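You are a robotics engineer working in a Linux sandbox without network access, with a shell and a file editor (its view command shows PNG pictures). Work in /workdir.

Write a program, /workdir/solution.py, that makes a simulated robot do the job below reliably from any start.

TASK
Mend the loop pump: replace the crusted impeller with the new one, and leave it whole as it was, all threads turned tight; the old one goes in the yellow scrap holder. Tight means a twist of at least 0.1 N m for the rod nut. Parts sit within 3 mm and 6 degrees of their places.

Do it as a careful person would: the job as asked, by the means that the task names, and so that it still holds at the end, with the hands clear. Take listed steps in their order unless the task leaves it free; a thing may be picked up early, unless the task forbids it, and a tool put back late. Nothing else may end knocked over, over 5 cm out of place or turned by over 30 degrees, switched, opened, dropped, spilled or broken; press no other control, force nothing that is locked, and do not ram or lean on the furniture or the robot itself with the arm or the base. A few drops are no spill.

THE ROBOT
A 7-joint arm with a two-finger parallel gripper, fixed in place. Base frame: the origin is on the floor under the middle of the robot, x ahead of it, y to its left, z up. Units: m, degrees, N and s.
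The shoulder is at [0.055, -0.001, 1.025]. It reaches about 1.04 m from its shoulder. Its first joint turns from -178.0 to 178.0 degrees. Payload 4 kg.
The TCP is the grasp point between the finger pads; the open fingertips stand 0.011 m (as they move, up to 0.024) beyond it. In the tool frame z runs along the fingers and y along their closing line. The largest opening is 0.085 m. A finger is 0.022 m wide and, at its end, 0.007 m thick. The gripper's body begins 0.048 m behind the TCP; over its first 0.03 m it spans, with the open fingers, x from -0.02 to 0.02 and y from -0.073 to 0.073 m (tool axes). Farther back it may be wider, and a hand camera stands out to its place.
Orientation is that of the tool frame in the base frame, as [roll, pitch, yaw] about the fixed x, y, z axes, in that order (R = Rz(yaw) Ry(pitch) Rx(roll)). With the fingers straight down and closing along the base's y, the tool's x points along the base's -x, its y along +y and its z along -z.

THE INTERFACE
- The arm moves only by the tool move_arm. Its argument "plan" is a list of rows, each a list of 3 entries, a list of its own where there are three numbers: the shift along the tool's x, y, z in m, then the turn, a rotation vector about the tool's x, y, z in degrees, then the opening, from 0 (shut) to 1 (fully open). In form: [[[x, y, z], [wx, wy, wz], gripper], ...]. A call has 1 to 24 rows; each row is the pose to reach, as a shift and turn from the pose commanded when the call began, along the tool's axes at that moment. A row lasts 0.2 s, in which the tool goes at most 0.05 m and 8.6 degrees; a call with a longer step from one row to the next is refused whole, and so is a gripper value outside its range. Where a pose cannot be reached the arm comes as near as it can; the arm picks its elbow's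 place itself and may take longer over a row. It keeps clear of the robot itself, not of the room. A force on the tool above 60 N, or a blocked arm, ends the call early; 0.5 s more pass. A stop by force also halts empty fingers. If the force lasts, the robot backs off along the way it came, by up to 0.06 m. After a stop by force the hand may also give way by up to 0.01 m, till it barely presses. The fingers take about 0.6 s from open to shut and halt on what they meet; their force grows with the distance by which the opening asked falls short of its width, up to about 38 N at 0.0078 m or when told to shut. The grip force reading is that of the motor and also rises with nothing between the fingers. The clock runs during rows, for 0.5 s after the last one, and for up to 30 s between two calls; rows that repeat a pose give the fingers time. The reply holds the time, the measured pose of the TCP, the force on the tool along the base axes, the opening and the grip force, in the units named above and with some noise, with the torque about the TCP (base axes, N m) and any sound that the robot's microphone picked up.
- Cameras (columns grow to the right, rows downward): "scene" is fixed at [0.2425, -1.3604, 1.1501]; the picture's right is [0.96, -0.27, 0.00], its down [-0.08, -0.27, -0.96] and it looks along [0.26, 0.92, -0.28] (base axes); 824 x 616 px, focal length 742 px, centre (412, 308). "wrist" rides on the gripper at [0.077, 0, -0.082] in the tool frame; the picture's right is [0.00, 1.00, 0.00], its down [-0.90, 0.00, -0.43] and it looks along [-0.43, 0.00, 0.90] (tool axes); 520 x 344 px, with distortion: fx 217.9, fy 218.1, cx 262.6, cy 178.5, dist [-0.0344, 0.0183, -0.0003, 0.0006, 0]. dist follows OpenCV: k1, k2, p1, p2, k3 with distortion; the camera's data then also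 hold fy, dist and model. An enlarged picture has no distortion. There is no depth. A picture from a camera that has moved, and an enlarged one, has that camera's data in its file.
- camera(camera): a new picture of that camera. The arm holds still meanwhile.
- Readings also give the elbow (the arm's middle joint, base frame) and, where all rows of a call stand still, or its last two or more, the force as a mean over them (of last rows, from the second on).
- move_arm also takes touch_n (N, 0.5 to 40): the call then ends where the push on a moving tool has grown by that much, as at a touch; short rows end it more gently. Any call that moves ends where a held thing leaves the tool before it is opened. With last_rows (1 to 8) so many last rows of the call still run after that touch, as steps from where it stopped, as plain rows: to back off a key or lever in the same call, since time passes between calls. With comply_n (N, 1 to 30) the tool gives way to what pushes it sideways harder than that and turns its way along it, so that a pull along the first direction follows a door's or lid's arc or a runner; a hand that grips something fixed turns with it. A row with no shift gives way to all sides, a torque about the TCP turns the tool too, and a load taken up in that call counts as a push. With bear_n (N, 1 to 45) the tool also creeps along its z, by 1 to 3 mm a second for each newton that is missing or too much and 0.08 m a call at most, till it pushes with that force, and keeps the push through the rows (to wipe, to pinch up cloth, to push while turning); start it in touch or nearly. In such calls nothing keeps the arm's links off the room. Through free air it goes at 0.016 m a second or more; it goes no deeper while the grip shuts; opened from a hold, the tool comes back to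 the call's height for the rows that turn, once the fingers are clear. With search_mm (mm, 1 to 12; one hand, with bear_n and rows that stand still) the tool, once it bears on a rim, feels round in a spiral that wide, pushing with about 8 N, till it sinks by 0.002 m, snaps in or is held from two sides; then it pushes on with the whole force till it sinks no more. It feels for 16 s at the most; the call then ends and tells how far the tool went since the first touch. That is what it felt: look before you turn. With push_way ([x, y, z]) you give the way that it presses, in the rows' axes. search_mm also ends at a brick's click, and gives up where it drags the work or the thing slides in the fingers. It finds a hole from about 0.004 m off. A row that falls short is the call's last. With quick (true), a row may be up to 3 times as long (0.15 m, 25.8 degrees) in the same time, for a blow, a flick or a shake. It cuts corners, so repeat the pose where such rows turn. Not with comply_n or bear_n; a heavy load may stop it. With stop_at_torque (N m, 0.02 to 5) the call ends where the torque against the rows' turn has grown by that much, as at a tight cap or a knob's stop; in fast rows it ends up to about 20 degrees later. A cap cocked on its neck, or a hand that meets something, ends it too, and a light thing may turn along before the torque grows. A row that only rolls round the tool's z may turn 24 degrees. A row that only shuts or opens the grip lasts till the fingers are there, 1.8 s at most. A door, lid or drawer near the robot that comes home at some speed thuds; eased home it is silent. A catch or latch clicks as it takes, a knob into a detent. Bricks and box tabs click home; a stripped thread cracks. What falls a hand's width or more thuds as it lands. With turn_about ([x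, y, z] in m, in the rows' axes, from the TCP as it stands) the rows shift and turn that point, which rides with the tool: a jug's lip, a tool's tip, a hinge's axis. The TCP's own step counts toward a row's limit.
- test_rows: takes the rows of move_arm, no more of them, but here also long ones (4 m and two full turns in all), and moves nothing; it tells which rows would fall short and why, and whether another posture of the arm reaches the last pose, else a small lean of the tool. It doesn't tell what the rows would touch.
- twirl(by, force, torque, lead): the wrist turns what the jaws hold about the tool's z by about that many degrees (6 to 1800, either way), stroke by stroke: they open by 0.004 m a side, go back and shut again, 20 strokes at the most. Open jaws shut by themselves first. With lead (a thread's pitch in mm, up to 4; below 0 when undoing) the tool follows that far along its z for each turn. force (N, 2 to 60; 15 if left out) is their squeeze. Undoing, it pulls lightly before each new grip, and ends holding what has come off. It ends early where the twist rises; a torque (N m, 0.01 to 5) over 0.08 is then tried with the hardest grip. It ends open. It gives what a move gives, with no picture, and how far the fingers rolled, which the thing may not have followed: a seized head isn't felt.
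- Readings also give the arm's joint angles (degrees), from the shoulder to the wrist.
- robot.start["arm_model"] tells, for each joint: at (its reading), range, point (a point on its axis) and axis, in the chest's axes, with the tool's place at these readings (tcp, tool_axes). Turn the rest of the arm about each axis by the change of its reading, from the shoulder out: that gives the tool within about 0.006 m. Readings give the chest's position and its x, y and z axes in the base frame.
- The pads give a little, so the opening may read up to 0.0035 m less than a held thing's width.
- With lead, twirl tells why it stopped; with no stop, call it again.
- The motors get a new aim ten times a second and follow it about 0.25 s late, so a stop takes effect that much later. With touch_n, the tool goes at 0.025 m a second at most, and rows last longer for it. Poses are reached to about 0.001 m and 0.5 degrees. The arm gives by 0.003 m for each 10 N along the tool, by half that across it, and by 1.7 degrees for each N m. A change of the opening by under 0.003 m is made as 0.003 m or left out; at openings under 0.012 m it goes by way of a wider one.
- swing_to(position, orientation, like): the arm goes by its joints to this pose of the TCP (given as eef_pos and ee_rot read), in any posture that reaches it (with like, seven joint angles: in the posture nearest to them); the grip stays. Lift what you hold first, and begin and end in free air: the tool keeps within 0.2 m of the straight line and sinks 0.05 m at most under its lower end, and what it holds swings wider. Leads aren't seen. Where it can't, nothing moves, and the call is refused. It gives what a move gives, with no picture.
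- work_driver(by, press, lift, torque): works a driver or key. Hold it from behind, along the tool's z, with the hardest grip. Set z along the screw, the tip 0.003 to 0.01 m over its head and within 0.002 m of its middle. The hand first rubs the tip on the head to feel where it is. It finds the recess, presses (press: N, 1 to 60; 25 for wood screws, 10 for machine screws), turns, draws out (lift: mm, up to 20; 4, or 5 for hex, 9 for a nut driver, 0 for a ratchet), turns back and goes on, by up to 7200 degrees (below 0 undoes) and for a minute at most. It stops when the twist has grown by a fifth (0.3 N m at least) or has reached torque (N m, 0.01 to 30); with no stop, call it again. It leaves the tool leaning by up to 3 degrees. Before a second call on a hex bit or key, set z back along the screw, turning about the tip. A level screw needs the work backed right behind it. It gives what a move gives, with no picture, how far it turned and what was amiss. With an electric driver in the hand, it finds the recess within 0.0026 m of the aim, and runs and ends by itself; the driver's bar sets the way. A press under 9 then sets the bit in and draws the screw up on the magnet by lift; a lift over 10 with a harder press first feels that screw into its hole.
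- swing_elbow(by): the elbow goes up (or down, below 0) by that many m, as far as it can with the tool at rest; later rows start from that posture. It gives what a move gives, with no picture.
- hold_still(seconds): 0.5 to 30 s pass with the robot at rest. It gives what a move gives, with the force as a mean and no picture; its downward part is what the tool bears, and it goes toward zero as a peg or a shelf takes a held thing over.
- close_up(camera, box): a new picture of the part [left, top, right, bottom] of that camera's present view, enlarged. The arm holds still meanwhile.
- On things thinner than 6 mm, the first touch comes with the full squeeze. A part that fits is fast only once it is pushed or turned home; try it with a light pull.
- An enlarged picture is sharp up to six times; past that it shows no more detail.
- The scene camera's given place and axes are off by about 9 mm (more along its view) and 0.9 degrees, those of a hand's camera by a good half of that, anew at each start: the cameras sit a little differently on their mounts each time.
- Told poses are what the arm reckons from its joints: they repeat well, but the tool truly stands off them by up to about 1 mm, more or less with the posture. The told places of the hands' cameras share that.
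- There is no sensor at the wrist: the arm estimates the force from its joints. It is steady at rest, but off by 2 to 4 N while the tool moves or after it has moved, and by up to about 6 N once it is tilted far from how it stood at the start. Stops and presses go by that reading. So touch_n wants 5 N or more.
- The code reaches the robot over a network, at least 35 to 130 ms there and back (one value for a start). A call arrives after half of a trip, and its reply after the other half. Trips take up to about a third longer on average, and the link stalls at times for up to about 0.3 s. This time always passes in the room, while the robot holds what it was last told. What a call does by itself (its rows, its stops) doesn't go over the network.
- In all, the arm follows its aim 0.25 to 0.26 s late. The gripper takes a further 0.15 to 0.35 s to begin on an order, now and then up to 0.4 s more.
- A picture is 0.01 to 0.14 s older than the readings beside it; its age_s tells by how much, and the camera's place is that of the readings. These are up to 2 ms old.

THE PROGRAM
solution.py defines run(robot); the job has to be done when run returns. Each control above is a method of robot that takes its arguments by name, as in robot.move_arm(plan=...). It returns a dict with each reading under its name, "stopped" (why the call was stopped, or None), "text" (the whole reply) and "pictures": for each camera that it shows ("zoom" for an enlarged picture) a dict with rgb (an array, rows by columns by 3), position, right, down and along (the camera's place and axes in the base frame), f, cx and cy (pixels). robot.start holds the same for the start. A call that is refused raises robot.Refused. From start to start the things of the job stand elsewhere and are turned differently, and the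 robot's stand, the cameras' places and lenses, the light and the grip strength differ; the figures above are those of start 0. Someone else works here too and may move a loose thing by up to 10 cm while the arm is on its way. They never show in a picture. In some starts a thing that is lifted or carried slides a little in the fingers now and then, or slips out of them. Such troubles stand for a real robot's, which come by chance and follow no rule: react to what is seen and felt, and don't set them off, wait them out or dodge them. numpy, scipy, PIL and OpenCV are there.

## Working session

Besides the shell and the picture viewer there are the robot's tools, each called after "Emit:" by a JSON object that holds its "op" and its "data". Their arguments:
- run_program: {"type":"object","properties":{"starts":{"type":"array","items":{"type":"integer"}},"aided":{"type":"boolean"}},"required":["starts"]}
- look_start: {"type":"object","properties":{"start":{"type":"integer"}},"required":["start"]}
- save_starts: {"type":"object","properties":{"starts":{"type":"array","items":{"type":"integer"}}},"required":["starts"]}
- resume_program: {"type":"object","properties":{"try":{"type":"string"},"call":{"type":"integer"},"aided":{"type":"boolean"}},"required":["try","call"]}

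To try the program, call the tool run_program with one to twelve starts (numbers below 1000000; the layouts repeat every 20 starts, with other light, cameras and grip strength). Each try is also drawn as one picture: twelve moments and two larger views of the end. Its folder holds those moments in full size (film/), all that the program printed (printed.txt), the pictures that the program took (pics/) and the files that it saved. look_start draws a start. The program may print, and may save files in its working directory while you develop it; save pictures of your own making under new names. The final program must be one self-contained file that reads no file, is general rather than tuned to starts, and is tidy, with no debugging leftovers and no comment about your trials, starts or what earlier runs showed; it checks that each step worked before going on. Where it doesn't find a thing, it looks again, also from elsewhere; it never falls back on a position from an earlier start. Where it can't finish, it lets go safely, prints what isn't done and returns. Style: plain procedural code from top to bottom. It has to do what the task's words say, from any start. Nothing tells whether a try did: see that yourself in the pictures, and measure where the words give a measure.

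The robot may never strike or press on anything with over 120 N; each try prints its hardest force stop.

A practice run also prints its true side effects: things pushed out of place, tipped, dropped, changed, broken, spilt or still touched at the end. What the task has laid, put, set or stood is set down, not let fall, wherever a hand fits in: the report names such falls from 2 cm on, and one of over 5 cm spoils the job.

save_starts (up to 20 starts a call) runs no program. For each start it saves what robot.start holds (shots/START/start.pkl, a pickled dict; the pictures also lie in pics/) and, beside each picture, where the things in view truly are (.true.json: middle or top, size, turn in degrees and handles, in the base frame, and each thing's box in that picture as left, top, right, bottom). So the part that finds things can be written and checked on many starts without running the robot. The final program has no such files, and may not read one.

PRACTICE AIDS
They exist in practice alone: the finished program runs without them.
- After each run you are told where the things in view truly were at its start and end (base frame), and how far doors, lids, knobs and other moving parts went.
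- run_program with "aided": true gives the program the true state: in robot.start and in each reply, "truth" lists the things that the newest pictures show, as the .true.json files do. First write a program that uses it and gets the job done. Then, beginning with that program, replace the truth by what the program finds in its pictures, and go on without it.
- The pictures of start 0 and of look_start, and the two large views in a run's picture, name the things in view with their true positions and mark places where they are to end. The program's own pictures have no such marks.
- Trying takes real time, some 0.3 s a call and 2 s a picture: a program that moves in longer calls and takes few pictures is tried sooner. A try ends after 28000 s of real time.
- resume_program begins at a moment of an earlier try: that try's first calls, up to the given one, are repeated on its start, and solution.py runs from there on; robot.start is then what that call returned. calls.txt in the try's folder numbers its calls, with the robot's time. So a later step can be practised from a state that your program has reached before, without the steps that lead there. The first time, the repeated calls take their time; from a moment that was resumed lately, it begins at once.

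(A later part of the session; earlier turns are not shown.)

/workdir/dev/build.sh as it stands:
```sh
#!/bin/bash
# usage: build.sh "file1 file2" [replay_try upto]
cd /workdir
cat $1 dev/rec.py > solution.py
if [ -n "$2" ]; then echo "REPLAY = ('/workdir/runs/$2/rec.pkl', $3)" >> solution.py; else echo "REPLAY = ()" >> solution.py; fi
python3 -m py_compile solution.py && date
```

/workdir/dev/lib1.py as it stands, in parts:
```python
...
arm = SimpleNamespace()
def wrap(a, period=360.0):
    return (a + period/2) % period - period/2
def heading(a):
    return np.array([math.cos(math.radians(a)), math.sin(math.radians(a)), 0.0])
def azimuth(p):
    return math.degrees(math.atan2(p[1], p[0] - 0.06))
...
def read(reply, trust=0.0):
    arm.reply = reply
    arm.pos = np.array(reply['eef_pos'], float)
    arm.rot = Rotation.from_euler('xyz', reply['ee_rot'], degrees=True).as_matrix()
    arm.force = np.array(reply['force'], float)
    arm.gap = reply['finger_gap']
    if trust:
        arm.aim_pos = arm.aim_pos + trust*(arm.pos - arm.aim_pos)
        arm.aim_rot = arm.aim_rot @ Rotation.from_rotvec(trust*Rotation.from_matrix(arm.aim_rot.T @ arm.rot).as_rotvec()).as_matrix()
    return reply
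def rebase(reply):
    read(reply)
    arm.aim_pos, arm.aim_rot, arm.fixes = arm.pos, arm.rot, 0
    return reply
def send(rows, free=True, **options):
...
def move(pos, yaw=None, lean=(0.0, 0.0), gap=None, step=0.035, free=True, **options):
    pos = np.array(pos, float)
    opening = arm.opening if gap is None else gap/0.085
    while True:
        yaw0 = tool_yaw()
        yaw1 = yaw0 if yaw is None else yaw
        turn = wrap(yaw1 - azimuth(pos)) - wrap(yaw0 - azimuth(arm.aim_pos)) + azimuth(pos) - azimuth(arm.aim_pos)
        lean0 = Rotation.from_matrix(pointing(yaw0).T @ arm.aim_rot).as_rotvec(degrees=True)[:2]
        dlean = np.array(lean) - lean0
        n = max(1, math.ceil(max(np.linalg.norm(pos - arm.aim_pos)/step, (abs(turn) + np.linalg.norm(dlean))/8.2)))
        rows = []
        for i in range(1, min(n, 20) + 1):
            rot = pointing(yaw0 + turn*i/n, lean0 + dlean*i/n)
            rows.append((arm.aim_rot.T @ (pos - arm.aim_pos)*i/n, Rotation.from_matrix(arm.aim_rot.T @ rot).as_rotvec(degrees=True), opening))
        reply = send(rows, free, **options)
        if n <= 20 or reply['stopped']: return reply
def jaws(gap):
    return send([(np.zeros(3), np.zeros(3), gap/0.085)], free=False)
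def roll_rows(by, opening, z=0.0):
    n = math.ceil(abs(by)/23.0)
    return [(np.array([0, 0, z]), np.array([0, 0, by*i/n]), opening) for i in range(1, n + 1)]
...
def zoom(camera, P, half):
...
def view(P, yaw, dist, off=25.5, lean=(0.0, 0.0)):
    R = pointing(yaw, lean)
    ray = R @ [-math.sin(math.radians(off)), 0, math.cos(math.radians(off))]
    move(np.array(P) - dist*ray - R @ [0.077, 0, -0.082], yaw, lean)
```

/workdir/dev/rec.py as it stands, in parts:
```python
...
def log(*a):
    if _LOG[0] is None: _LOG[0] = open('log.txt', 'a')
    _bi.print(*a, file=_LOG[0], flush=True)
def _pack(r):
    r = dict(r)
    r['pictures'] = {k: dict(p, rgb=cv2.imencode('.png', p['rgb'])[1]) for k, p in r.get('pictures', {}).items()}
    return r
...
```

```bash
cd /workdir && cat > dev/lg.sh <<'EOF'
#!/bin/bash
# usage: lg.sh run from to
awk -v a=$2 -v b=$3 '/^#/{n=substr($1,2)+0} n>=a&&n<=b' /workdir/runs/$1/log.txt | sed -e "s/the force on the tool changed by as much as was asked; the commanded pose now lies on the/touch;/; s/{'camera': //; s/, 'box.*//; s/move_ //; s/'fingers rolled: /roll /" | cut -c1-${4:-200}
EOF
chmod +x dev/lg.sh; grep -m1 "^#56" runs/006_start0/log.txt | cut -c100-; dev/lg.sh 006_start0 132 146 150; dev/lg.sh 006_start0 147 230 150 | grep -v zoom | grep -v close_up | head -90;  echo; dev/lg.sh 006_start1 44 62 230
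```

```text
 25.7 {'touch_n': 5} ["stopped in row 10: the force on the tool changed by as much as was asked; the commanded pose now lies on the row's line, as far along as the tool got"]
#132 t363.3 0.3845 -0.5116 0.9296 | 179.9 0.0 147.1 F -0.3 -0.6 0.7 Mz -0.2 g 0.0296 0.0 j7 -130.7  
#133 t364.5 0.3845 -0.5117 0.9297 | 179.9 0.0 147.1 F -0.3 -0.7 0.9 Mz -0.22 g 0.0183 38.0 j7 -130.7  
#134 t369.9 0.384 -0.5116 0.9306 | 180.0 0.1 102.3 F -0.4 0.4 2.9 Mz -0.06 g 0.0183 37.6 j7 131.1  
#135 t371.0 0.3841 -0.5118 0.9292 | 180.0 0.1 102.3 F -0.5 -0.3 0.8 Mz 0.01 g 0.0296 0.0 j7 131.0  
#136 t374.2 0.3854 -0.5116 0.93 | 179.7 0.0 -97.8 F -0.9 0.6 0.0 Mz -0.11 g 0.0296 0.0 j7 -11.9  
#137 t375.0 0.3846 -0.5119 0.9298 | 179.7 0.1 -97.6 F -0.8 0.6 0.0 Mz -0.15 g 0.0296 0.2 j7 -11.7  
#138 twirl t401.3 0.3836 -0.5117 0.9362 | -179.9 0.3 102.1 F 0.0 0.4 -0.8 Mz -0.15 g 0.0199 37.4 j7 163.7 {'by': -720, 'lead': -0.8, 'force': 25} [rol
#139 close_up 'scene'
      T reservoir tube [0.422, -0.502, 0.856] yaw -136.0 tilt 0 [0.821, 0.891]
      T reservoir top [0.429, -0.51, 0.897] yaw -136.0 tilt 0 [0.885, 0.91]
      T rod nut [0.383, -0.512, 0.916] yaw -36.0 tilt 0 [0.908, 0.924]
#140 t402.2 0.3839 -0.5124 0.9589 | 179.9 -0.2 102.1 F 0.6 -0.8 -1.5 Mz 0.04 g 0.0199 37.2 j7 163.6  
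#141 t406.8 0.3846 -0.5108 0.9615 | 179.7 -0.1 -57.5 F -0.4 0.1 -0.3 Mz 0.0 g 0.0199 37.9 j7 17.1  
#142 close_up 'wrist'
      T rod nut [0.385, -0.512, 0.942] yaw 164.0 tilt 1 [0.934, 0.95]
#143 t408.9 0.4355 -0.5839 0.9603 | 179.9 -0.2 -57.8 F -0.7 -1.2 -0.1 Mz -0.22 g 0.0199 37.9 j7 0.2  ['out of reach, approached as far as the arm can:
#144 t411.0 0.4423 -0.5937 0.7809 | 179.9 -0.3 -57.8 F -0.6 -1.7 -0.4 Mz -0.16 g 0.0199 37.6 j7 10.4  
#145 t413.6 0.4448 -0.5975 0.7677 | 179.9 -0.2 -57.8 F -0.1 0.7 0.2 Mz -0.03 g 0.0199 37.9 j7 9.6 {'touch_n': 5} ["stopped in row 10: touch; row's lin
#146 t414.8 0.4441 -0.5974 0.7679 | 179.9 -0.2 -57.8 F -0.1 0.4 -0.2 Mz 0.02 g 0.0316 0.1 j7 9.8  
#147 t416.0 0.4542 -0.6119 0.8089 | -179.8 -0.1 -57.7 F 1.1 0.2 0.4 Mz 0.06 g 0.0316 0.1 j7 2.6  
      T rod nut [0.444, -0.598, 0.748] yaw 164.0 tilt 0 [0.74, 0.756]
#149 t417.9 0.4533 -0.6101 0.8413 | -179.9 -0.3 -57.7 F 0.9 -0.3 -0.5 Mz -0.2 g 0.0316 0.0 j7 0.1  ['out of reach, approached as far as the arm can: r
#150 t419.7 0.4534 -0.6099 0.842 | -179.9 -0.3 -57.7 F 0.7 -0.7 -0.6 Mz -0.24 g 0.085 0.1 j7 0.1  
#151 t422.1 0.4192 -0.4996 0.9123 | -179.9 -0.5 -105.9 F -4.4 -5.2 -1.0 Mz 0.14 g 0.085 0.1 j7 -29.0  
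      T loop pump [0.404, -0.477, 0.826] yaw -162.0 tilt 3 [0.74, 0.913]
      T pump cover [0.405, -0.48, 0.815] yaw -161.0 tilt 3 [0.796, 0.833]
      T reservoir tube [0.407, -0.479, 0.859] yaw -161.0 tilt 3 [0.822, 0.896]
      T reservoir top [0.413, -0.486, 0.909] yaw -162.0 tilt 5 [0.892, 0.926]
#153 t423.3 0.4318 -0.4719 0.9554 | -179.9 0.0 -106.0 F 0.7 0.5 0.8 Mz -0.12 g 0.085 0.2 j7 -31.6  
      T loop pump [0.398, -0.476, 0.823] yaw -165.0 tilt 0 [0.74, 0.906]
      T pump cover [0.397, -0.479, 0.812] yaw -164.0 tilt 0 [0.795, 0.828]
      T reservoir tube [0.397, -0.478, 0.856] yaw -161.0 tilt 0 [0.821, 0.891]
      T reservoir top [0.396, -0.483, 0.901] yaw -174.0 tilt 8 [0.882, 0.92]
#156 t425.2 0.4235 -0.501 0.9274 | 179.9 0.1 -105.9 F 0.3 -0.3 0.4 Mz -0.2 g 0.0316 0.0 j7 -30.2  
#157 t426.4 0.4235 -0.5007 0.9247 | 179.8 0.1 -105.9 F 0.4 -0.1 0.9 Mz -0.2 g 0.0316 0.1 j7 -30.2 {'touch_n': 7} ["stopped in row 1: touch; row's line
      T pump cover [0.397, -0.479, 0.811] yaw -164.0 tilt 0 [0.795, 0.828]
#159 t428.1 0.4236 -0.5007 0.9247 | 179.8 0.1 -105.9 F 0.5 -0.7 0.2 Mz -0.17 g 0.0 30.4 j7 -30.2  
#161 t430.2 0.4227 -0.5021 0.9597 | -179.7 0.0 -106.0 F -0.1 -0.7 -1.0 Mz -0.24 g 0.0 30.4 j7 -31.6 {'touch_n': 15} 
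#164 t432.4 0.348 -0.6322 0.9597 | -179.9 -0.2 -106.0 F -1.2 -1.1 -0.4 Mz -0.15 g 0.0 30.6 j7 -39.6  ['out of reach, approached as far as the arm can:
#165 t434.2 0.3319 -0.6627 0.7903 | -179.7 -0.2 -106.0 F -0.3 -2.6 1.3 Mz -0.16 g 0.0 30.7 j7 -27.7  
#166 t436.8 0.3263 -0.6721 0.7742 | -179.8 -0.2 -106.0 F -0.4 -1.2 -0.4 Mz -0.07 g 0.0 30.6 j7 -28.7 {'touch_n': 5} 
#167 t438.2 0.3264 -0.6723 0.7752 | -179.9 -0.2 -106.1 F 0.1 -1.1 -0.1 Mz -0.04 g 0.085 0.1 j7 -29.1  
#168 t440.1 0.3234 -0.6749 0.8507 | -179.9 -0.3 -106.1 F -0.2 -1.4 -0.6 Mz -0.13 g 0.085 0.1 j7 -36.8  ['out of reach, approached as far as the arm ca
      T fan nut [0.312, -1.07, 0.752] yaw 90.0 tilt 0 [0.744, 0.76]
      T fan nut [0.354, -1.07, 0.752] yaw 90.0 tilt 0 [0.744, 0.76]
      T fan nut [0.396, -1.07, 0.752] yaw 90.0 tilt 0 [0.744, 0.76]
#170 t441.8 0.3224 -0.6733 0.8705 | -179.7 -0.7 -106.1 F 0.9 -1.1 0.3 Mz -0.05 g 0.085 0.1 j7 -36.8  ['out of reach, approached as far as the arm can:
#171 t444.2 0.4248 -0.4864 0.8869 | -179.9 -1.0 -105.8 F -4.3 -5.7 2.6 Mz 0.33 g 0.0854 0.7 j7 -26.6  
      T loop pump [0.41, -0.471, 0.831] yaw -167.0 tilt 9 [0.739, 0.922]
      T pump cover [0.409, -0.472, 0.82] yaw -166.0 tilt 9 [0.799, 0.842]
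      T reservoir tube [0.414, -0.467, 0.866] yaw -179.0 tilt 8 [0.826, 0.906]
      T reservoir top [0.413, -0.467, 0.911] yaw 170.0 tilt 9 [0.891, 0.931]
#173 t445.3 0.4323 -0.4642 0.916 | -179.6 -0.7 -105.9 F -3.3 -3.5 -1.9 Mz 0.12 g 0.085 0.3 j7 -28.4  
      T loop pump [0.402, -0.457, 0.834] yaw 174.0 tilt 14 [0.739, 0.929]
      T pump cover [0.401, -0.459, 0.822] yaw 174.0 tilt 14 [0.799, 0.845]
      T reservoir tube [0.412, -0.46, 0.865] yaw 160.0 tilt 14 [0.824, 0.907]
      T reservoir top [0.417, -0.457, 0.923] yaw 150.0 tilt 28 [0.888, 0.957]
#176 t446.5 0.4241 -0.4895 0.8935 | 179.8 -0.1 -106.1 F -5.8 1.7 6.2 Mz 0.1 g 0.0718 4.7 j7 -27.7  
#177 t447.7 0.4195 -0.4924 0.8897 | 179.8 -0.4 -106.1 F -5.0 -0.9 1.3 Mz 0.0 g 0.071 2.9 j7 -27.1 {'touch_n': 7} ["stopped in row 1: touch; row's line
      T loop pump [0.4, -0.457, 0.833] yaw 174.0 tilt 12 [0.739, 0.927]
      T pump cover [0.399, -0.459, 0.821] yaw 174.0 tilt 12 [0.799, 0.844]
      T reservoir tube [0.411, -0.46, 0.866] yaw 162.0 tilt 15 [0.823, 0.908]
      T reservoir top [0.414, -0.465, 0.917] yaw 164.0 tilt 18 [0.89, 0.945]
#179 t449.6 0.4169 -0.4968 0.8924 | 179.7 -1.3 -105.6 F -6.7 -7.1 4.5 Mz 0.36 g 0.0156 33.7 j7 -26.6  
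      T loop pump [0.407, -0.457, 0.834] yaw 180.0 tilt 12 [0.739, 0.929]
      T pump cover [0.408, -0.46, 0.825] yaw 180.0 tilt 20 [0.8, 0.851]
      T reservoir tube [0.424, -0.46, 0.868] yaw -166.0 tilt 19 [0.823, 0.912]
      T reservoir top [0.422, -0.462, 0.92] yaw 171.0 tilt 15 [0.894, 0.945]
#181 t451.3 0.418 -0.4939 0.8993 | 179.6 -0.1 -105.9 F -4.0 -5.0 2.5 Mz -0.01 g 0.0125 35.1 j7 -27.5 {'touch_n': 15} ["stopped in row 1: touch; row's 
      T loop pump [0.419, -0.459, 0.829] yaw 178.0 tilt 5 [0.739, 0.919]
      T pump cover [0.42, -0.462, 0.817] yaw 178.0 tilt 5 [0.797, 0.837]
      T reservoir tube [0.422, -0.457, 0.862] yaw -160.0 tilt 7 [0.823, 0.902]
      T reservoir top [0.425, -0.461, 0.927] yaw 171.0 tilt 29 [0.894, 0.96]
#184 t453.5 0.4204 -0.5982 0.9459 | 179.7 -0.4 -106.0 F 0.5 -1.3 -1.3 Mz -0.04 g 0.0121 32.4 j7 -46.5  ['out of reach, approached as far as the arm ca
#185 t455.4 0.418 -0.6084 0.9288 | 179.9 -0.6 -106.0 F -0.2 -0.2 -1.5 Mz 0.17 g 0.0121 32.8 j7 -46.1  ['out of reach, approached as far as the arm can
#186 t459.0 0.4169 -0.6194 0.9058 | -179.6 -0.9 -106.0 F -0.8 -0.8 -1.1 Mz -0.1 g 0.0121 31.7 j7 -45.8 {'touch_n': 5} ['out of reach, approached as fa
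#187 t461.5 0.4155 -0.6262 0.893 | -179.4 -1.1 -106.0 F -0.8 -1.0 -1.0 Mz -0.15 g 0.0117 32.9 j7 -45.3 {'touch_n': 5} ['out of reach, approached as fa
#188 t463.9 0.4136 -0.6326 0.8813 | -179.2 -1.3 -106.0 F -0.5 -1.5 -1.2 Mz -0.23 g 0.0117 32.7 j7 -45.0 {'touch_n': 5} ['out of reach, approached as f
#189 t466.1 0.4128 -0.6372 0.8711 | -179.0 -1.5 -106.0 F -0.7 -0.8 -1.4 Mz 0.03 g 0.0117 32.6 j7 -44.8 {'touch_n': 5} ['out of reach, approached as fa
#190 t467.9 0.4123 -0.637 0.8716 | -178.9 -1.4 -106.0 F -0.5 -1.3 0.3 Mz -0.04 g 0.085 0.0 j7 -44.8  
#191 t468.9 0.4116 -0.637 0.8804 | -178.7 -1.5 -106.0 F 0.0 -0.9 0.2 Mz -0.05 g 0.085 0.1 j7 -44.7  ['out of reach, approached as far as the arm can: 
      T loop pump [0.415, -0.487, 0.823] yaw -170.0 tilt 0 [0.74, 0.906]
      T pump cover [0.416, -0.491, 0.811] yaw -170.0 tilt 0 [0.795, 0.828]
      T reservoir tube [0.416, -0.491, 0.856] yaw -148.0 tilt 0 [0.821, 0.891]
      T reservoir top [0.437, -0.626, 0.752] yaw -29.0 tilt 180 [0.74, 0.765]
      T rod nut [0.374, -0.61, 0.748] yaw 171.0 tilt 0 [0.74, 0.756]
      T rod nut [0.479, -0.585, 0.749] yaw 18.0 tilt 57 [0.734, 0.765]
#193 t470.0 0.4116 -0.6357 0.8901 | -178.5 -1.7 -106.0 F -0.2 0.2 -1.0 Mz -0.18 g 0.085 0.1 j7 -44.7  ['out of reach, approached as far as the arm can
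#194 t472.4 0.4178 -0.4509 0.8932 | -178.5 -1.7 -105.6 F -2.5 -4.9 -1.1 Mz 0.24 g 0.085 0.1 j7 -10.4  
      T loop pump [0.393, -0.456, 0.825] yaw 161.0 tilt 1 [0.74, 0.909]
      T pump cover [0.394, -0.459, 0.814] yaw 161.0 tilt 2 [0.796, 0.832]
      T reservoir tube [0.398, -0.459, 0.859] yaw 172.0 tilt 4 [0.822, 0.896]
#196 t473.4 0.4222 -0.4471 0.9204 | -178.6 -1.4 -105.9 F 0.1 -0.9 -0.3 Mz -0.14 g 0.085 0.0 j7 -12.8  
      T loop pump [0.392, -0.456, 0.823] yaw 160.0 tilt 0 [0.74, 0.906]
      T pump cover [0.391, -0.46, 0.811] yaw 157.0 tilt 0 [0.795, 0.828]
      T reservoir tube [0.39, -0.46, 0.856] yaw 164.0 tilt 0 [0.821, 0.891]
#199 t474.9 0.4187 -0.4566 0.9061 | 179.6 -0.8 -106.3 F -5.1 7.0 22.5 Mz -0.39 g 0.0714 10.4 j7 -13.9  
#200 t476.0 0.4192 -0.4578 0.9066 | 179.9 -0.8 -106.2 F -1.4 1.0 5.2 Mz -0.07 g 0.069 2.5 j7 -14.0 {'touch_n': 7} ["stopped in row 1: touch; row's lin
      T reservoir tube [0.392, -0.461, 0.856] yaw 164.0 tilt 0 [0.821, 0.891]
#202 t481.7 0.4235 -0.4592 0.9062 | -178.8 -1.3 -106.1 F 5.2 -4.5 2.1 Mz -0.12 g 0.0086 37.6 j7 -13.5  
      T loop pump [0.391, -0.456, 0.824] yaw 160.0 tilt 1 [0.74, 0.908]
      T pump cover [0.391, -0.458, 0.812] yaw 156.0 tilt 1 [0.795, 0.829]
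      T reservoir tube [0.396, -0.454, 0.86] yaw 138.0 tilt 7 [0.822, 0.899]
#204 t483.7 0.4262 -0.4734 0.9186 | -178.2 -1.0 -105.7 F 3.6 1.0 -7.2 Mz -0.12 g 0.0086 37.7 j7 -14.7 {'touch_n': 15} ["stopped in row 2: touch; row's
      T loop pump [0.401, -0.468, 0.832] yaw 155.0 tilt 8 [0.739, 0.924]
      T pump cover [0.403, -0.473, 0.82] yaw 155.0 tilt 8 [0.799, 0.841]
      T reservoir tube [0.403, -0.469, 0.869] yaw 139.0 tilt 4 [0.831, 0.907]
#207 t486.2 0.4648 -0.5781 0.9355 | -179.6 -0.7 -106.1 F -0.2 0.1 -0.2 Mz -0.17 g 0.0059 36.4 j7 -50.6  ['out of reach, approached as far as the arm c
#208 t487.6 0.4665 -0.5832 0.9264 | -179.3 -0.9 -106.1 F 0.1 0.5 -1.0 Mz -0.05 g 0.0059 36.5 j7 -50.7  ['out of reach, approached as far as the arm ca

#44 t102.4 0.4596 -0.3696 0.9292 | -179.9 0.0 162.5 F -0.5 -0.7 0.7 Mz 0.11 g 0.0185 19.7 j7 -120.7  
#45 t107.5 0.4611 -0.3693 0.9297 | 179.8 0.2 117.9 F 5.3 2.5 1.3 Mz 0.14 g 0.0185 19.6 j7 122.4  
#46 t109.5 0.4611 -0.3697 0.9297 | 179.8 0.2 118.2 F -0.2 0.2 0.8 Mz 0.03 g 0.0296 0.0 j7 122.8  
#47 t112.8 0.4602 -0.3692 0.9297 | -179.8 0.0 -82.6 F 0.3 0.7 0.1 Mz -0.03 g 0.0296 0.1 j7 -3.2  
#48 t113.6 0.4598 -0.3695 0.9298 | -179.8 0.0 -82.5 F 0.3 1.0 -0.1 Mz -0.02 g 0.0296 0.1 j7 -3.1  
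#49 twirl t140.6 0.4615 -0.3706 0.935 | 180.0 0.2 147.3 F -0.2 0.3 -0.3 Mz -0.11 g 0.0199 19.7 j7 170.9 {'by': -720, 'lead': -0.8, 'force': 25} [roll -410.0', 'strokes: 3', 'stopped: it has come off its thread and is still held']
#50 close_up 'scene'
      T loop pump [0.42, -0.365, 0.823] yaw -99.0 tilt 0 [0.74, 0.906]
      T pump cover [0.422, -0.366, 0.811] yaw -99.0 tilt 0 [0.795, 0.828]
      T reservoir tube [0.422, -0.366, 0.856] yaw -99.0 tilt 0 [0.821, 0.891]
      T reservoir top [0.432, -0.367, 0.897] yaw -99.0 tilt 0 [0.885, 0.91]
      T rod nut [0.461, -0.372, 0.917] yaw 54.0 tilt 0 [0.909, 0.925]
      T rod nut [0.408, -0.328, 0.907] yaw -99.0 tilt 0 [0.899, 0.915]
      T rod nut [0.397, -0.397, 0.907] yaw -99.0 tilt 0 [0.899, 0.915]
#51 t141.5 0.4592 -0.369 0.9602 | 180.0 0.2 147.3 F -0.5 0.7 -0.9 Mz 0.03 g 0.0199 20.3 j7 171.7  
#52 t143.7 0.4588 -0.3682 0.9601 | -180.0 0.1 179.8 F -1.1 0.3 0.9 Mz 0.01 g 0.0199 19.8 j7 175.1  ['out of reach, approached as far as the arm can: row 5 (row 5: joint 6, 7 at its end (1 is at the shoulder); short by 0.001 m and 
#53 t144.5 0.4585 -0.3671 0.9601 | -180.0 0.1 -179.7 F -1.0 -0.2 0.7 Mz -0.04 g 0.0199 20.0 j7 175.4  ['out of reach, approached as far as the arm can: row 1 (row 1: joint 6, 7 at its end (1 is at the shoulder); short by 0.002 m a
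#54 close_up 'wrist'
      T rod nut [0.459, -0.368, 0.942] yaw 87.0 tilt 0 [0.934, 0.95]
#55 t145.4 0.4566 -0.3647 0.9594 | -179.9 0.1 -178.9 F -1.3 -1.5 -0.3 Mz -0.01 g 0.0199 19.5 j7 175.5  ['out of reach, approached as far as the arm can: row 1 (row 1: joint 6, 7 at its end (1 is at the shoulder); short by 0.016 m 
#56 t146.2 0.4544 -0.3639 0.9541 | -179.9 0.1 -178.3 F 0.2 0.3 1.8 Mz 0.01 g 0.0199 19.9 j7 175.5  ['out of reach, approached as far as the arm can: row 1 (row 1: joint 6, 7 at its end (1 is at the shoulder); short by 0.025 m and 
#57 t147.6 0.4521 -0.3607 0.9507 | -179.9 0.6 -177.3 F 0.2 -0.3 0.4 Mz 0.11 g 0.0199 19.3 j7 175.5 {'touch_n': 5} ['out of reach, approached as far as the arm can: row 4 (row 4: joint 6, 7 at its end (1 is at the shoulder); short 
#58 t149.0 0.4482 -0.3584 0.9467 | -179.9 0.3 -176.5 F 0.0 -0.7 0.5 Mz 0.17 g 0.0199 19.8 j7 175.5 {'touch_n': 5} ['out of reach, approached as far as the arm can: row 4 (row 4: joint 6, 7 at its end (1 is at the shoulder); short 
#59 t150.2 0.4443 -0.3565 0.9443 | -179.9 0.3 -176.0 F -0.4 -1.2 0.0 Mz 0.19 g 0.0199 20.2 j7 175.3 {'touch_n': 5} ['out of reach, approached as far as the arm can: row 3 (row 3: joint 6, 7 at its end (1 is at the shoulder); short
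#60 t151.6 0.4415 -0.3526 0.9408 | -179.9 0.3 -175.0 F 0.6 -0.7 1.1 Mz 0.13 g 0.0199 19.8 j7 175.3 {'touch_n': 5} ['out of reach, approached as far as the arm can: row 4 (row 4: joint 6, 7 at its end (1 is at the shoulder); short 
#61 t152.6 0.4413 -0.3525 0.942 | -179.9 0.3 -175.0 F 0.3 -0.9 0.7 Mz 0.05 g 0.0315 0.0 j7 175.3  
#62 t153.4 0.4404 -0.3515 0.9422 | -179.9 0.3 -174.5 F 0.6 -1.0 0.7 Mz 0.01 g 0.0315 0.1 j7 175.6  ['out of reach, approached as far as the arm can: row 1 (row 1: joint 6, 7 at its end (1 is at the shoulder); short by 0.015 m and 
```

View /workdir/runs/006_start1/film.png

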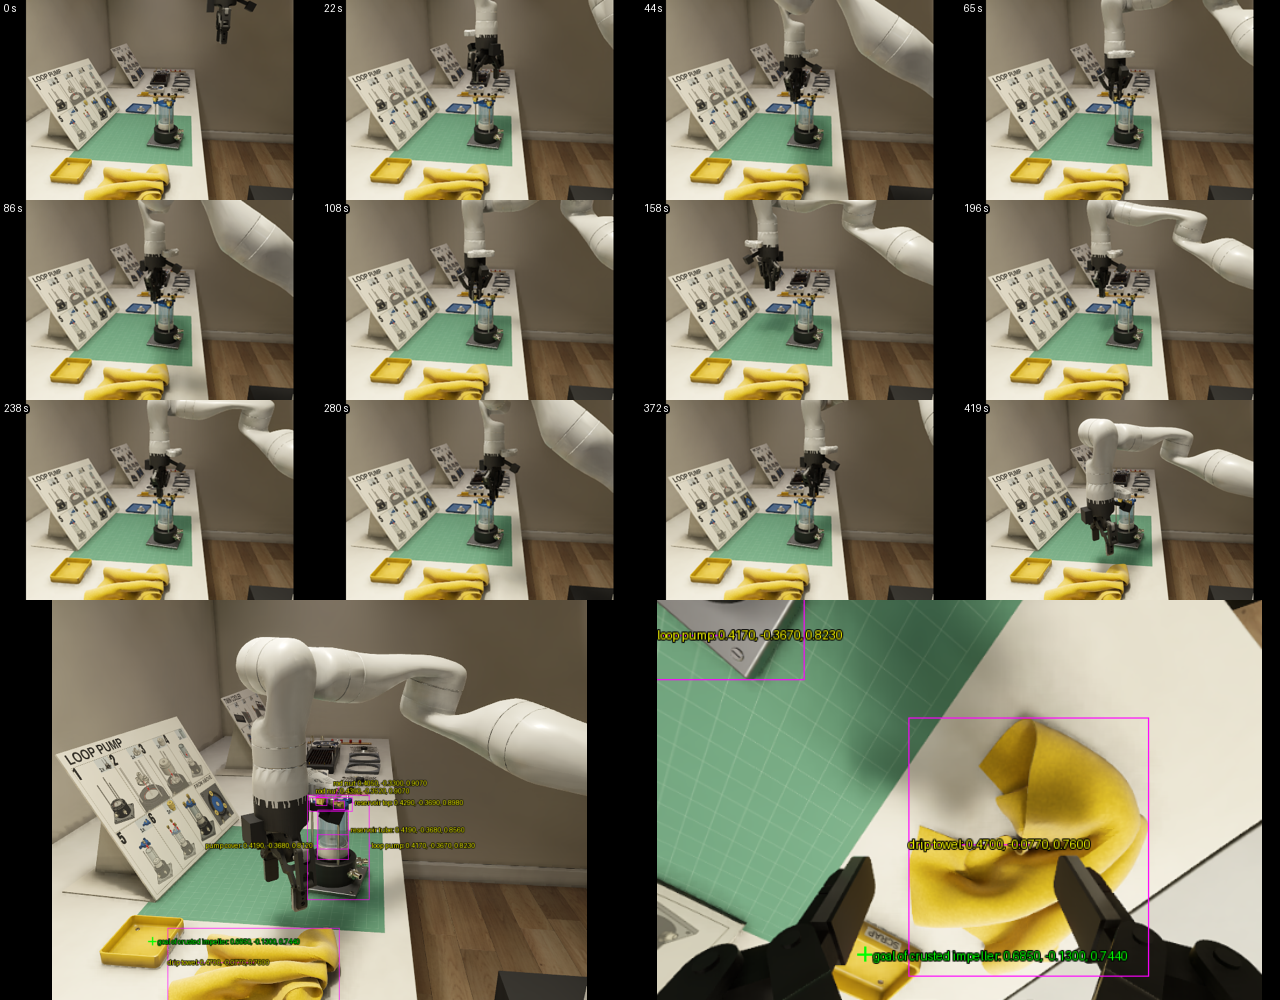

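```bash
cd /workdir && cat > dev/off.py <<'EOF'
import pickle, cv2, numpy as np
def load_rec(run):
    out = []
    with open(f'/workdir/runs/{run}/rec.pkl', 'rb') as f:
        while True:
            try: out.append(pickle.load(f))
            except EOFError: return out
def pic_of(item, name=None):
    ps = item[2]['pictures']
    p = ps[name] if name else list(ps.values())[0]
    return dict(p, rgb=cv2.imdecode(p['rgb'], 1))
def mosaic(ims, cols, out='/workdir/pics/m.png', w=None, labels=None):
    ims = [cv2.cvtColor(i, cv2.COLOR_GRAY2RGB) if i.ndim == 2 else i for i in ims]
    if w: ims = [cv2.resize(i, (w, int(i.shape[0]*w/i.shape[1])), interpolation=cv2.INTER_AREA if w < i.shape[1] else cv2.INTER_CUBIC) for i in ims]
    H = max(i.shape[0] for i in ims); W = max(i.shape[1] for i in ims)
    M = np.zeros((H*((len(ims)+cols-1)//cols), W*cols, 3), np.uint8)
    for k, i in enumerate(ims):
        y, x = H*(k//cols), W*(k%cols)
        M[y:y+i.shape[0], x:x+i.shape[1]] = np.clip(i, 0, 255)
        if labels: cv2.putText(M, str(labels[k]), (x+3, y+13), 0, 0.42, (255,0,255), 1)
    cv2.imwrite(out, M[..., ::-1])
if __name__ == '__main__':
    import sys
    rec = load_rec(sys.argv[1]); ns = [int(a) for a in sys.argv[4:]]
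    mosaic([pic_of(rec[n])['rgb'] for n in ns], int(sys.argv[2]), w=int(sys.argv[3]), labels=ns)
EOF
python3 dev/off.py 006_start0 3 520 3 4 6 8 10 12 53 59 148
python3 - <<'EOF'
import json,numpy as np,sys
sys.path.insert(0,'/workdir/dev'); from off import *
for i in range(20):
    T={}
    for c in ['scene','wrist']:
        for t in json.load(open(f'/workdir/shots/{i}/pics/000_{c}.true.json'))['things']: T.setdefault(t['name'],t)
    C=np.array(T['pump cover']['centre'][:2]); Y=T['loop pump']['yaw']; r=lambda p: np.hypot(p[0]-0.06,p[1])
    print(i, 'C %.3f'%r(C), 'rod %.3f'%max(r(C+0.04*np.array([np.cos(np.radians(Y+90+120*k)),np.sin(np.radians(Y+90+120*k))])) for k in range(3)), 'imp %.3f'%r(T['new impeller']['centre']), 'scrap %.3f'%r(T['yellow scrap holder']['top']), end=' | ' if i%2==0 else '\n')
for run in ['006_start0','006_start1']:
    rec=load_rec(run)
    for n in [17,20,22,25,27,35,37,45,47,49]: print(n, rec[n][2]['joint angles'], rec[n][2]['elbow'])
EOF
```

```text
0 C 0.619 rod 0.659 imp 0.891 scrap 0.595 | 1 C 0.512 rod 0.544 imp 0.842 scrap 0.638
2 C 0.517 rod 0.556 imp 0.841 scrap 0.573 | 3 C 0.538 rod 0.573 imp 0.820 scrap 0.590
4 C 0.610 rod 0.636 imp 0.767 scrap 0.590 | 5 C 0.673 rod 0.706 imp 0.841 scrap 0.699
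6 C 0.474 rod 0.514 imp 0.827 scrap 0.590 | 7 C 0.451 rod 0.490 imp 0.724 scrap 0.531
8 C 0.671 rod 0.703 imp 0.892 scrap 0.666 | 9 C 0.642 rod 0.670 imp 0.929 scrap 0.619
10 C 0.514 rod 0.544 imp 0.864 scrap 0.555 | 11 C 0.463 rod 0.502 imp 0.750 scrap 0.581
12 C 0.524 rod 0.556 imp 0.806 scrap 0.573 | 13 C 0.532 rod 0.566 imp 0.781 scrap 0.541
14 C 0.673 rod 0.709 imp 0.782 scrap 0.555 | 15 C 0.489 rod 0.524 imp 0.754 scrap 0.541
16 C 0.620 rod 0.657 imp 0.889 scrap 0.699 | 17 C 0.599 rod 0.638 imp 0.809 scrap 0.603
18 C 0.502 rod 0.529 imp 0.846 scrap 0.638 | 19 C 0.685 rod 0.706 imp 0.800 scrap 0.555
17 [-43.3, 57.1, 41.9, 33.7, -34.5, 96.1, -143.5] [0.3139, -0.2493, 1.25]
20 [-67.1, 62.5, -52.9, 38.8, 45.1, 91.3, 143.5] [0.1969, -0.3451, 1.224]
22 [-38.4, 60.4, 54.7, 41.3, -45.3, 92.3, -137.7] [0.3438, -0.235, 1.2281]
25 [-66.9, 62.3, -52.0, 38.6, 44.3, 91.2, 143.9] [0.1982, -0.3429, 1.2251]
27 [-38.3, 60.5, 54.9, 41.1, -45.2, 92.5, -137.7] [0.344, -0.2351, 1.2282]
35 [-68.0, 64.0, -59.6, 38.3, 50.9, 93.5, 142.1] [0.1929, -0.352, 1.2141]
37 [-38.0, 60.9, 56.8, 40.8, -46.9, 93.2, -137.5] [0.3461, -0.2349, 1.2249]
45 [-67.9, 63.8, -58.9, 38.3, 50.3, 93.3, 142.3] [0.1932, -0.351, 1.2159]
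47 [-40.6, 58.6, 45.7, 40.7, -37.8, 90.4, -25.3] [0.3301, -0.2411, 1.24]
49 [-53.0, 55.4, 2.4, 37.9, -1.9, 86.7, 150.7] [0.264, -0.28, 1.2631]
17 [-19.0, 40.3, 46.5, 72.3, -28.5, 79.1, -133.8] [0.318, -0.0969, 1.343]
20 [-73.0, 54.4, -68.1, 74.6, 49.6, 81.8, 126.1] [0.1499, -0.3269, 1.2752]
22 [-8.0, 56.3, 78.6, 77.4, -54.7, 87.7, -116.6] [0.4079, -0.06, 1.253]
25 [-73.4, 55.2, -69.9, 74.7, 51.1, 82.8, 125.4] [0.149, -0.33, 1.2699]
27 [-9.2, 52.5, 71.8, 77.7, -49.3, 83.3, -119.6] [0.3919, -0.0631, 1.2761]
35 [-73.9, 56.2, -72.1, 74.5, 52.7, 84.1, 124.5] [0.147, -0.3361, 1.2638]
37 [-8.4, 55.0, 76.7, 77.2, -53.0, 86.7, -117.6] [0.403, -0.061, 1.2609]
45 [-74.5, 59.3, -77.7, 74.0, 57.2, 87.7, 122.4] [0.1459, -0.348, 1.2451]
47 [-8.8, 53.6, 74.4, 77.3, -51.3, 85.3, -3.2] [0.3971, -0.0619, 1.2699]
49 [-63.1, 42.8, -39.3, 73.7, 26.8, 72.4, 170.9] [0.1819, -0.256, 1.336]
```

View /workdir/pics/m.png

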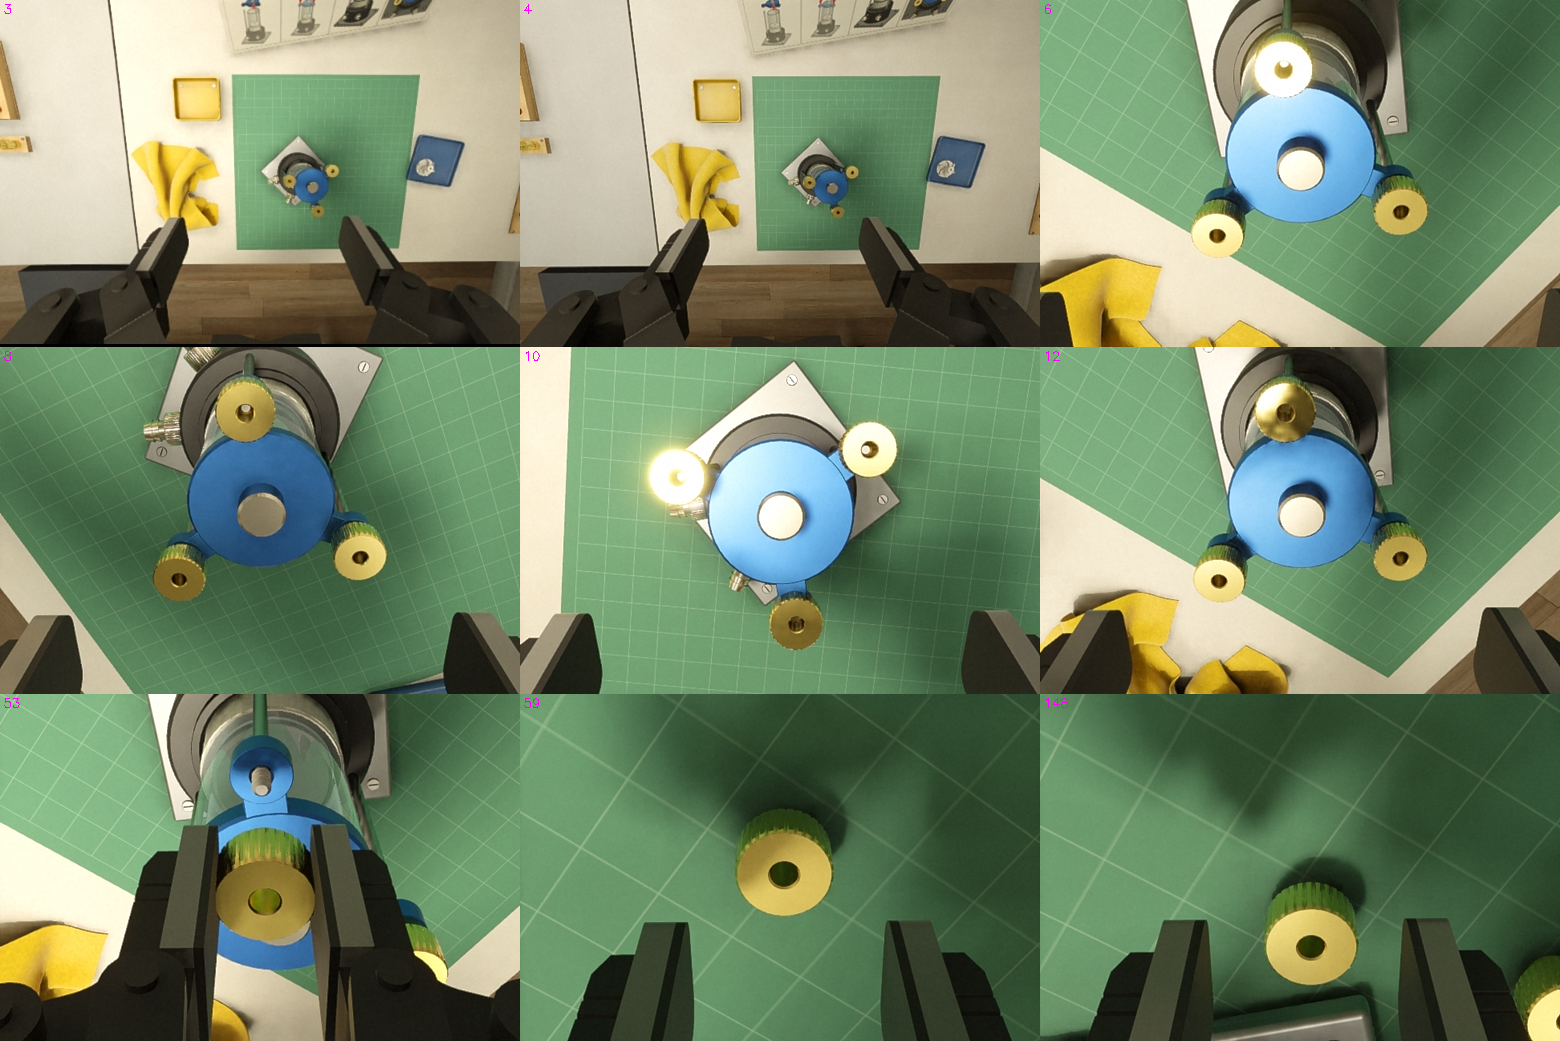

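```bash
cd /workdir && python3 - <<'EOF'
import sys; sys.path.insert(0,'/workdir/dev'); from off import *
rec=load_rec('006_start1')
for n in [2,5,7,9,11,13,15]: print(n, rec[n][2]['joint angles'], rec[n][2]['elbow'], rec[n][2]['ee_rot'])
print(rec[6][2].keys(), rec[6][2]['text'][-200:])
EOF
python3 - <<'EOF'
s=open('/workdir/dev/lib1.py').read()
s=s.replace("""        turn = wrap(yaw1 - azimuth(pos)) - wrap(yaw0 - azimuth(arm.aim_pos)) + azimuth(pos) - azimuth(arm.aim_pos)
""","""        wound = arm.wrist + wrap(yaw0 - azimuth(arm.aim_pos) - arm.wrist)
        turn = 0.0 if yaw is None else wrap(yaw1 - azimuth(pos)) - wound + azimuth(pos) - azimuth(arm.aim_pos)
""").replace("    arm.gap = reply['finger_gap']\n","    arm.gap = reply['finger_gap']\n    arm.wrist = reply['joint angles'][6]\n")
open('/workdir/dev/lib1.py','w').write(s)
EOF
cat > dev/e4.py <<'EOF'
def run(robot):
    arm.robot = robot; rebase(robot.start); arm.opening = 1.0
    rebase(robot.swing_to(position=[0.42,-0.38,1.15], orientation=[180,0,0], like=[-45, 30, 0, 60, 0, 86, 45]))
    move([0.42,-0.38,1.15], 0, (0, 15))
    r = robot.close_up(camera='wrist', box=[0,0,520,344])
    T = {t['name']: t for t in r['truth']}
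    C = np.array(T['pump cover']['centre']); C[2] = 0; Y = T['loop pump']['yaw']
    I = np.array(T['new impeller']['centre'])
    up = np.array([0,0,1.0])
    az = azimuth(C)
    for dy, dist, lean in [(0,0.24,(0,0)), (95,0.17,(0,0)), (45,0.17,(0,20)), (0,0.17,(0,0)), (-45,0.17,(0,-12)), (-95,0.17,(0,0))]:
        view(C + 0.91*up, az + dy, dist, 25.5, lean)
        zoom('wrist', C + 0.91*up, 0.060)
    angs = [Y + 90 + 120*k for k in range(3)]
    rods = [C + 0.04*heading(a) for a in angs]
    side = 1 if C[1] < T['yellow scrap holder']['top'][1] - 0.28 else -1
    x0 = T['yellow scrap holder']['top'][0]
    spots = [np.array([x0 - 0.30 + 0.06*k, C[1] + side*0.125, 0]) for k in range(3)] + [np.array([x0 - 0.29 + 0.1*k, C[1] + side*0.215, 0]) for k in range(3)]
    for k, rod in enumerate(rods):
        az = azimuth(rod)
        move(rod + 0.97*up, az - 95, gap=0.032)
        move(rod + 0.926*up, touch_n=8)
        jaws(0.0)
        for s in range(10):
            rows = roll_rows(-200, 0.0)
            rows.append((np.zeros(3), rows[-1][1], 0.029/0.085))
            rows += [(np.zeros(3), w + [0,0,-200], g) for _, w, g in roll_rows(200, 0.029/0.085)]
            rows.append((np.array([0,0,-0.00044]), np.zeros(3), 0.029/0.085))
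            rows.append((np.array([0,0,-0.00044]), np.zeros(3), 0.0))
            send(rows, free=False)
            if s in (0, 9): log('   ', arm.reply['joint angles'])
        rebase(robot.twirl(by=-720, lead=-0.8, force=25)); arm.opening = 0.0
        move(rod + 0.955*up)
        move(rod + 0.955*up, az)
        zoom('wrist', arm.pos + arm.rot @ [0,0,0.03], 0.03)
        move(spots[k] + 0.955*up, az)
        move(spots[k] + 0.775*up, az)
        move(spots[k] + 0.760*up, az, step=0.002, touch_n=5)
        jaws(0.032)
        move(spots[k] + 0.81*up, az)
        zoom('wrist', spots[k] + 0.75*up, 0.035)
        move(spots[k] + 0.97*up, az)
    yaw = min([a + 180 for a in angs], key=lambda a: abs(wrap(a - azimuth(C))))
    def look(z):
        jaws(0.085)
        view(C + 0.906*up, yaw, 0.15, 20)
        zoom('wrist', C + 0.88*up, 0.07)
        view(C + 0.906*up, yaw, 0.16, 3, (0, 15))
        zoom('wrist', C + 0.9*up, 0.055)
        r = zoom('wrist', C + 0.79*up, 0.05)
        C[:2] = [t for t in r['truth'] if t['name'] == 'loop pump'][0]['centre'][:2] + 0.0028*heading(Y + 90)[:2]
        zoom('scene', C + 0.83*up, 0.085)
        move(C + 0.98*up, yaw)
    for spot, zg, foot, gap, dx, zl in [(spots[3], 0.925, 0.885, 0.032, 0, 0.9), (spots[4], 0.893, 0.821, 0.070, 0.0, 0.89), (spots[5], 0.830, 0.795, 0.068, 0.004, 0.828), (None, 0.829, 0.79, 0.026, 0.004, 0.81)]:
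        look(zl)
        G = C - dx*heading(yaw)
        move(G + 0.96*up, yaw, gap=gap)
        r = move(G + zg*up, yaw, step=0.004, touch_n=6)
        zoom('scene', C + 0.87*up, 0.08)
        zoom('wrist', arm.pos + arm.rot @ [0,0,0.025], 0.055)
        jaws(0.0)
        move(G + (zg + 0.92 - foot)*up, yaw, touch_n=8)
        zoom('wrist', arm.pos + arm.rot @ [0,0,0.025], 0.055 if gap > 0.03 else 0.035)
        zoom('scene', C + 0.92*up, 0.08)
        if spot is None: spot = np.array(T['yellow scrap holder']['top'])*[1,1,0]
        move(spot + (zg + 0.92 - foot)*up, yaw)
        move(spot + (zg + 0.76 - foot)*up, yaw)
        move(spot + (zg + 0.73 - foot)*up, yaw, step=0.002, touch_n=5)
        jaws(0.085 if gap > 0.03 else 0.03)
        move(spot + (zg + 0.81 - foot)*up, yaw)
        zoom('wrist', spot + (zg + 0.73 - foot)*up, 0.055)
        move(spot + 0.98*up, yaw)
    look(0.79)
    az = azimuth(I)
    move(I*[1,1,0] - 0.1*heading(az) + 0.97*up, az, (0, 35))
    view(I, az, 0.17, 25, (0, 38))
    zoom('wrist', I, 0.04)
EOF
dev/build.sh "dev/lib1.py dev/e4.py"
```

```text
2 [-53.5, 30.7, 0.3, 47.9, -12.0, 92.4, 51.7] [0.1831, -0.176, 1.3869] [-179.9, -14.8, -0.5]
5 [-39.2, 32.2, 11.9, 62.9, -6.3, 85.2, 4.8] [0.231, -0.147, 1.3799] [179.9, -0.2, -45.0]
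7 [-53.9, 30.3, -15.1, 75.6, 7.9, 75.0, 113.6] [0.18, -0.1741, 1.389] [180.0, 0.1, 74.8]
9 [-63.1, 24.5, -6.9, 87.6, -16.3, 63.0, 78.2] [0.134, -0.1579, 1.4079] [180.0, -18.3, 14.5]
11 [-38.5, 30.1, 11.7, 76.7, -6.2, 73.7, 5.0] [0.2221, -0.136, 1.388] [-179.9, -0.1, -45.4]
13 [-41.8, 37.6, 22.8, 65.1, -22.0, 88.8, -42.0] [0.2489, -0.1769, 1.3569] [179.9, 12.0, -105.6]
15 [-22.6, 32.6, 40.5, 76.9, -20.9, 78.0, -102.5] [0.2699, -0.095, 1.377] [-180.0, 0.0, -165.4]
dict_keys(['stopped', 'text', '3.04 times; it has an f, cx and cy of its own', 'truth', 'pictures']) 3.04 times; it has an f, cx and cy of its own
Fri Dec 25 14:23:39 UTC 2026
```

Emit:
{"op": "run_program", "data": {"starts": [1,7,15], "aided": true}}

```text
start 1: the program ran to its end; ended at 477 s after 200 calls; force stops 2, the hardest at 96 N; side effects: pump unit on the floor; pump cover on the floor; pump glass on the floor; pump top on the floor; worn impeller on the floor; picture: runs/007_start1/film.png
truly, at the start (base frame, m): loop pump middle [0.417, -0.363, 0.823], turned -98.0 degrees; new impeller middle [0.577, -0.665, 0.754], turned -98.0 degrees; pump cover middle [0.42, -0.364, 0.811], turned -98.0 degrees; reservoir tube middle [0.42, -0.364, 0.856], turned -98.0 degrees; reservoir top middle [0.43, -0.365, 0.897], turned -98.0 degrees; rod nut middle [0.46, -0.369, 0.907], turned -98.0 degrees; rod nut middle [0.405, -0.327, 0.907], turned -98.0 degrees; rod nut middle [0.396, -0.396, 0.907], turned -98.0 degrees; yellow scrap holder top [0.685, -0.13, 0.744], turned -90.0 degrees
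truly, at the end (base frame, m): new impeller middle [0.577, -0.665, 0.754], turned -98.0 degrees; reservoir top middle [-0.012, -0.83, 0.062], turned -8.0 degrees; rod nut middle [0.393, -0.659, 0.748], turned -166.0 degrees; rod nut middle [0.471, -0.64, 0.748], turned 140.0 degrees; rod nut middle [0.031, -0.836, 0.07], turned 24.0 degrees; yellow scrap holder top [0.685, -0.13, 0.744], turned -90.0 degrees; blue spares tray middle [0.592, -0.685, 0.746], turned -98.0 degrees; leaflet middle [0.803, -0.469, 0.873], turned -95.0 degrees; fan nut middle [0.538, -0.92, 0.752], turned 90.0 degrees; fan nut middle [0.496, -0.92, 0.752], turned 90.0 degrees; fan hub middle [0.602, -0.92, 0.754], turned -90.0 degrees; fan nut middle [0.454, -0.92, 0.752], turned 90.0 degrees; fan nut middle [0.412, -0.92, 0.752], turned 90.0 degrees; radiator fan middle [0.555, -1.035, 0.752], turned -86.0 degrees

start 7: the program ran to its end; ended at 449 s after 192 calls; force stops 2, the hardest at 86 N; side effects: none; picture: runs/007_start7/film.png
truly, at the start (base frame, m): loop pump middle [0.413, -0.276, 0.823], turned -138.0 degrees; new impeller middle [0.465, -0.6, 0.754], turned -78.0 degrees; pump cover middle [0.415, -0.278, 0.811], turned -138.0 degrees; reservoir tube middle [0.415, -0.278, 0.856], turned -138.0 degrees; reservoir top middle [0.421, -0.286, 0.897], turned -138.0 degrees; rod nut middle [0.441, -0.308, 0.907], turned -138.0 degrees; rod nut middle [0.427, -0.24, 0.907], turned -138.0 degrees; rod nut middle [0.375, -0.287, 0.907], turned -138.0 degrees; yellow scrap holder top [0.585, -0.08, 0.744], turned -90.0 degrees; drip towel middle [0.37, -0.027, 0.76], its own corners [[0.311, 0.001, 0.741], [0.344, -0.113, 0.741], [0.413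, -0.121, 0.741], [0.466, 0.088, 0.742]], 29% lying open
truly, at the end (base frame, m): loop pump middle [0.566, -0.194, 0.823], turned -90.0 degrees; new impeller middle [0.465, -0.6, 0.754], turned -78.0 degrees; pump cover middle [0.568, -0.193, 0.812], turned -100.0 degrees; reservoir tube middle [0.566, -0.192, 0.857], turned -92.0 degrees; reservoir top middle [0.573, -0.19, 0.899], turned -81.0 degrees; rod nut middle [0.25, -0.682, 0.749], turned 127.0 degrees; rod nut middle [0.248, -0.516, 0.748], turned -30.0 degrees; rod nut middle [0.549, -0.228, 0.91], turned 83.0 degrees; yellow scrap holder top [0.585, -0.08, 0.744], turned -90.0 degrees; blue spares tray middle [0.487, -0.614, 0.746], turned -78.0 degrees; fan nut middle [0.438, -0.87, 0.752], turned 90.0 degrees; fan nut middle [0.396, -0.87, 0.752], turned 90.0 degrees; fan hub middle [0.502, -0.87, 0.754], turned -90.0 degrees; fan nut middle [0.354, -0.87, 0.752], turned 90.0 degrees; leaflet middle [0.804, -0.29, 0.873], turned -98.0 degrees

start 15: the program ran to its end; ended at 479 s after 195 calls; force stops 0; side effects: none; picture: runs/007_start15/film.png
truly, at the start (base frame, m): loop pump middle [0.433, -0.312, 0.823], turned -102.0 degrees; new impeller middle [0.411, -0.667, 0.754], turned -108.0 degrees; pump cover middle [0.436, -0.312, 0.811], turned -102.0 degrees; reservoir tube middle [0.436, -0.312, 0.856], turned -102.0 degrees; reservoir top middle [0.446, -0.315, 0.897], turned -102.0 degrees; rod nut middle [0.475, -0.321, 0.907], turned -102.0 degrees; rod nut middle [0.424, -0.274, 0.907], turned -102.0 degrees; rod nut middle [0.409, -0.342, 0.907], turned -102.0 degrees; yellow scrap holder top [0.585, -0.13, 0.744], turned -90.0 degrees
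truly, at the end (base frame, m): loop pump middle [0.431, -0.314, 0.823], turned -101.0 degrees; new impeller middle [0.411, -0.667, 0.754], turned -108.0 degrees; pump cover middle [0.495, -0.53, 0.756], turned -101.0 degrees; reservoir tube middle [0.394, -0.527, 0.775], turned -101.0 degrees; reservoir top middle [0.303, -0.528, 0.752], turned -101.0 degrees; rod nut middle [0.284, -0.436, 0.748], turned -153.0 degrees; rod nut middle [0.343, -0.437, 0.748], turned -151.0 degrees; blue spares tray middle [0.422, -0.689, 0.746], turned -108.0 degrees; fan nut middle [0.312, -0.92, 0.752], turned 90.0 degrees; fan hub middle [0.502, -0.92, 0.754], turned -90.0 degrees; leaflet middle [0.663, -0.425, 0.873], turned -85.0 degrees
```

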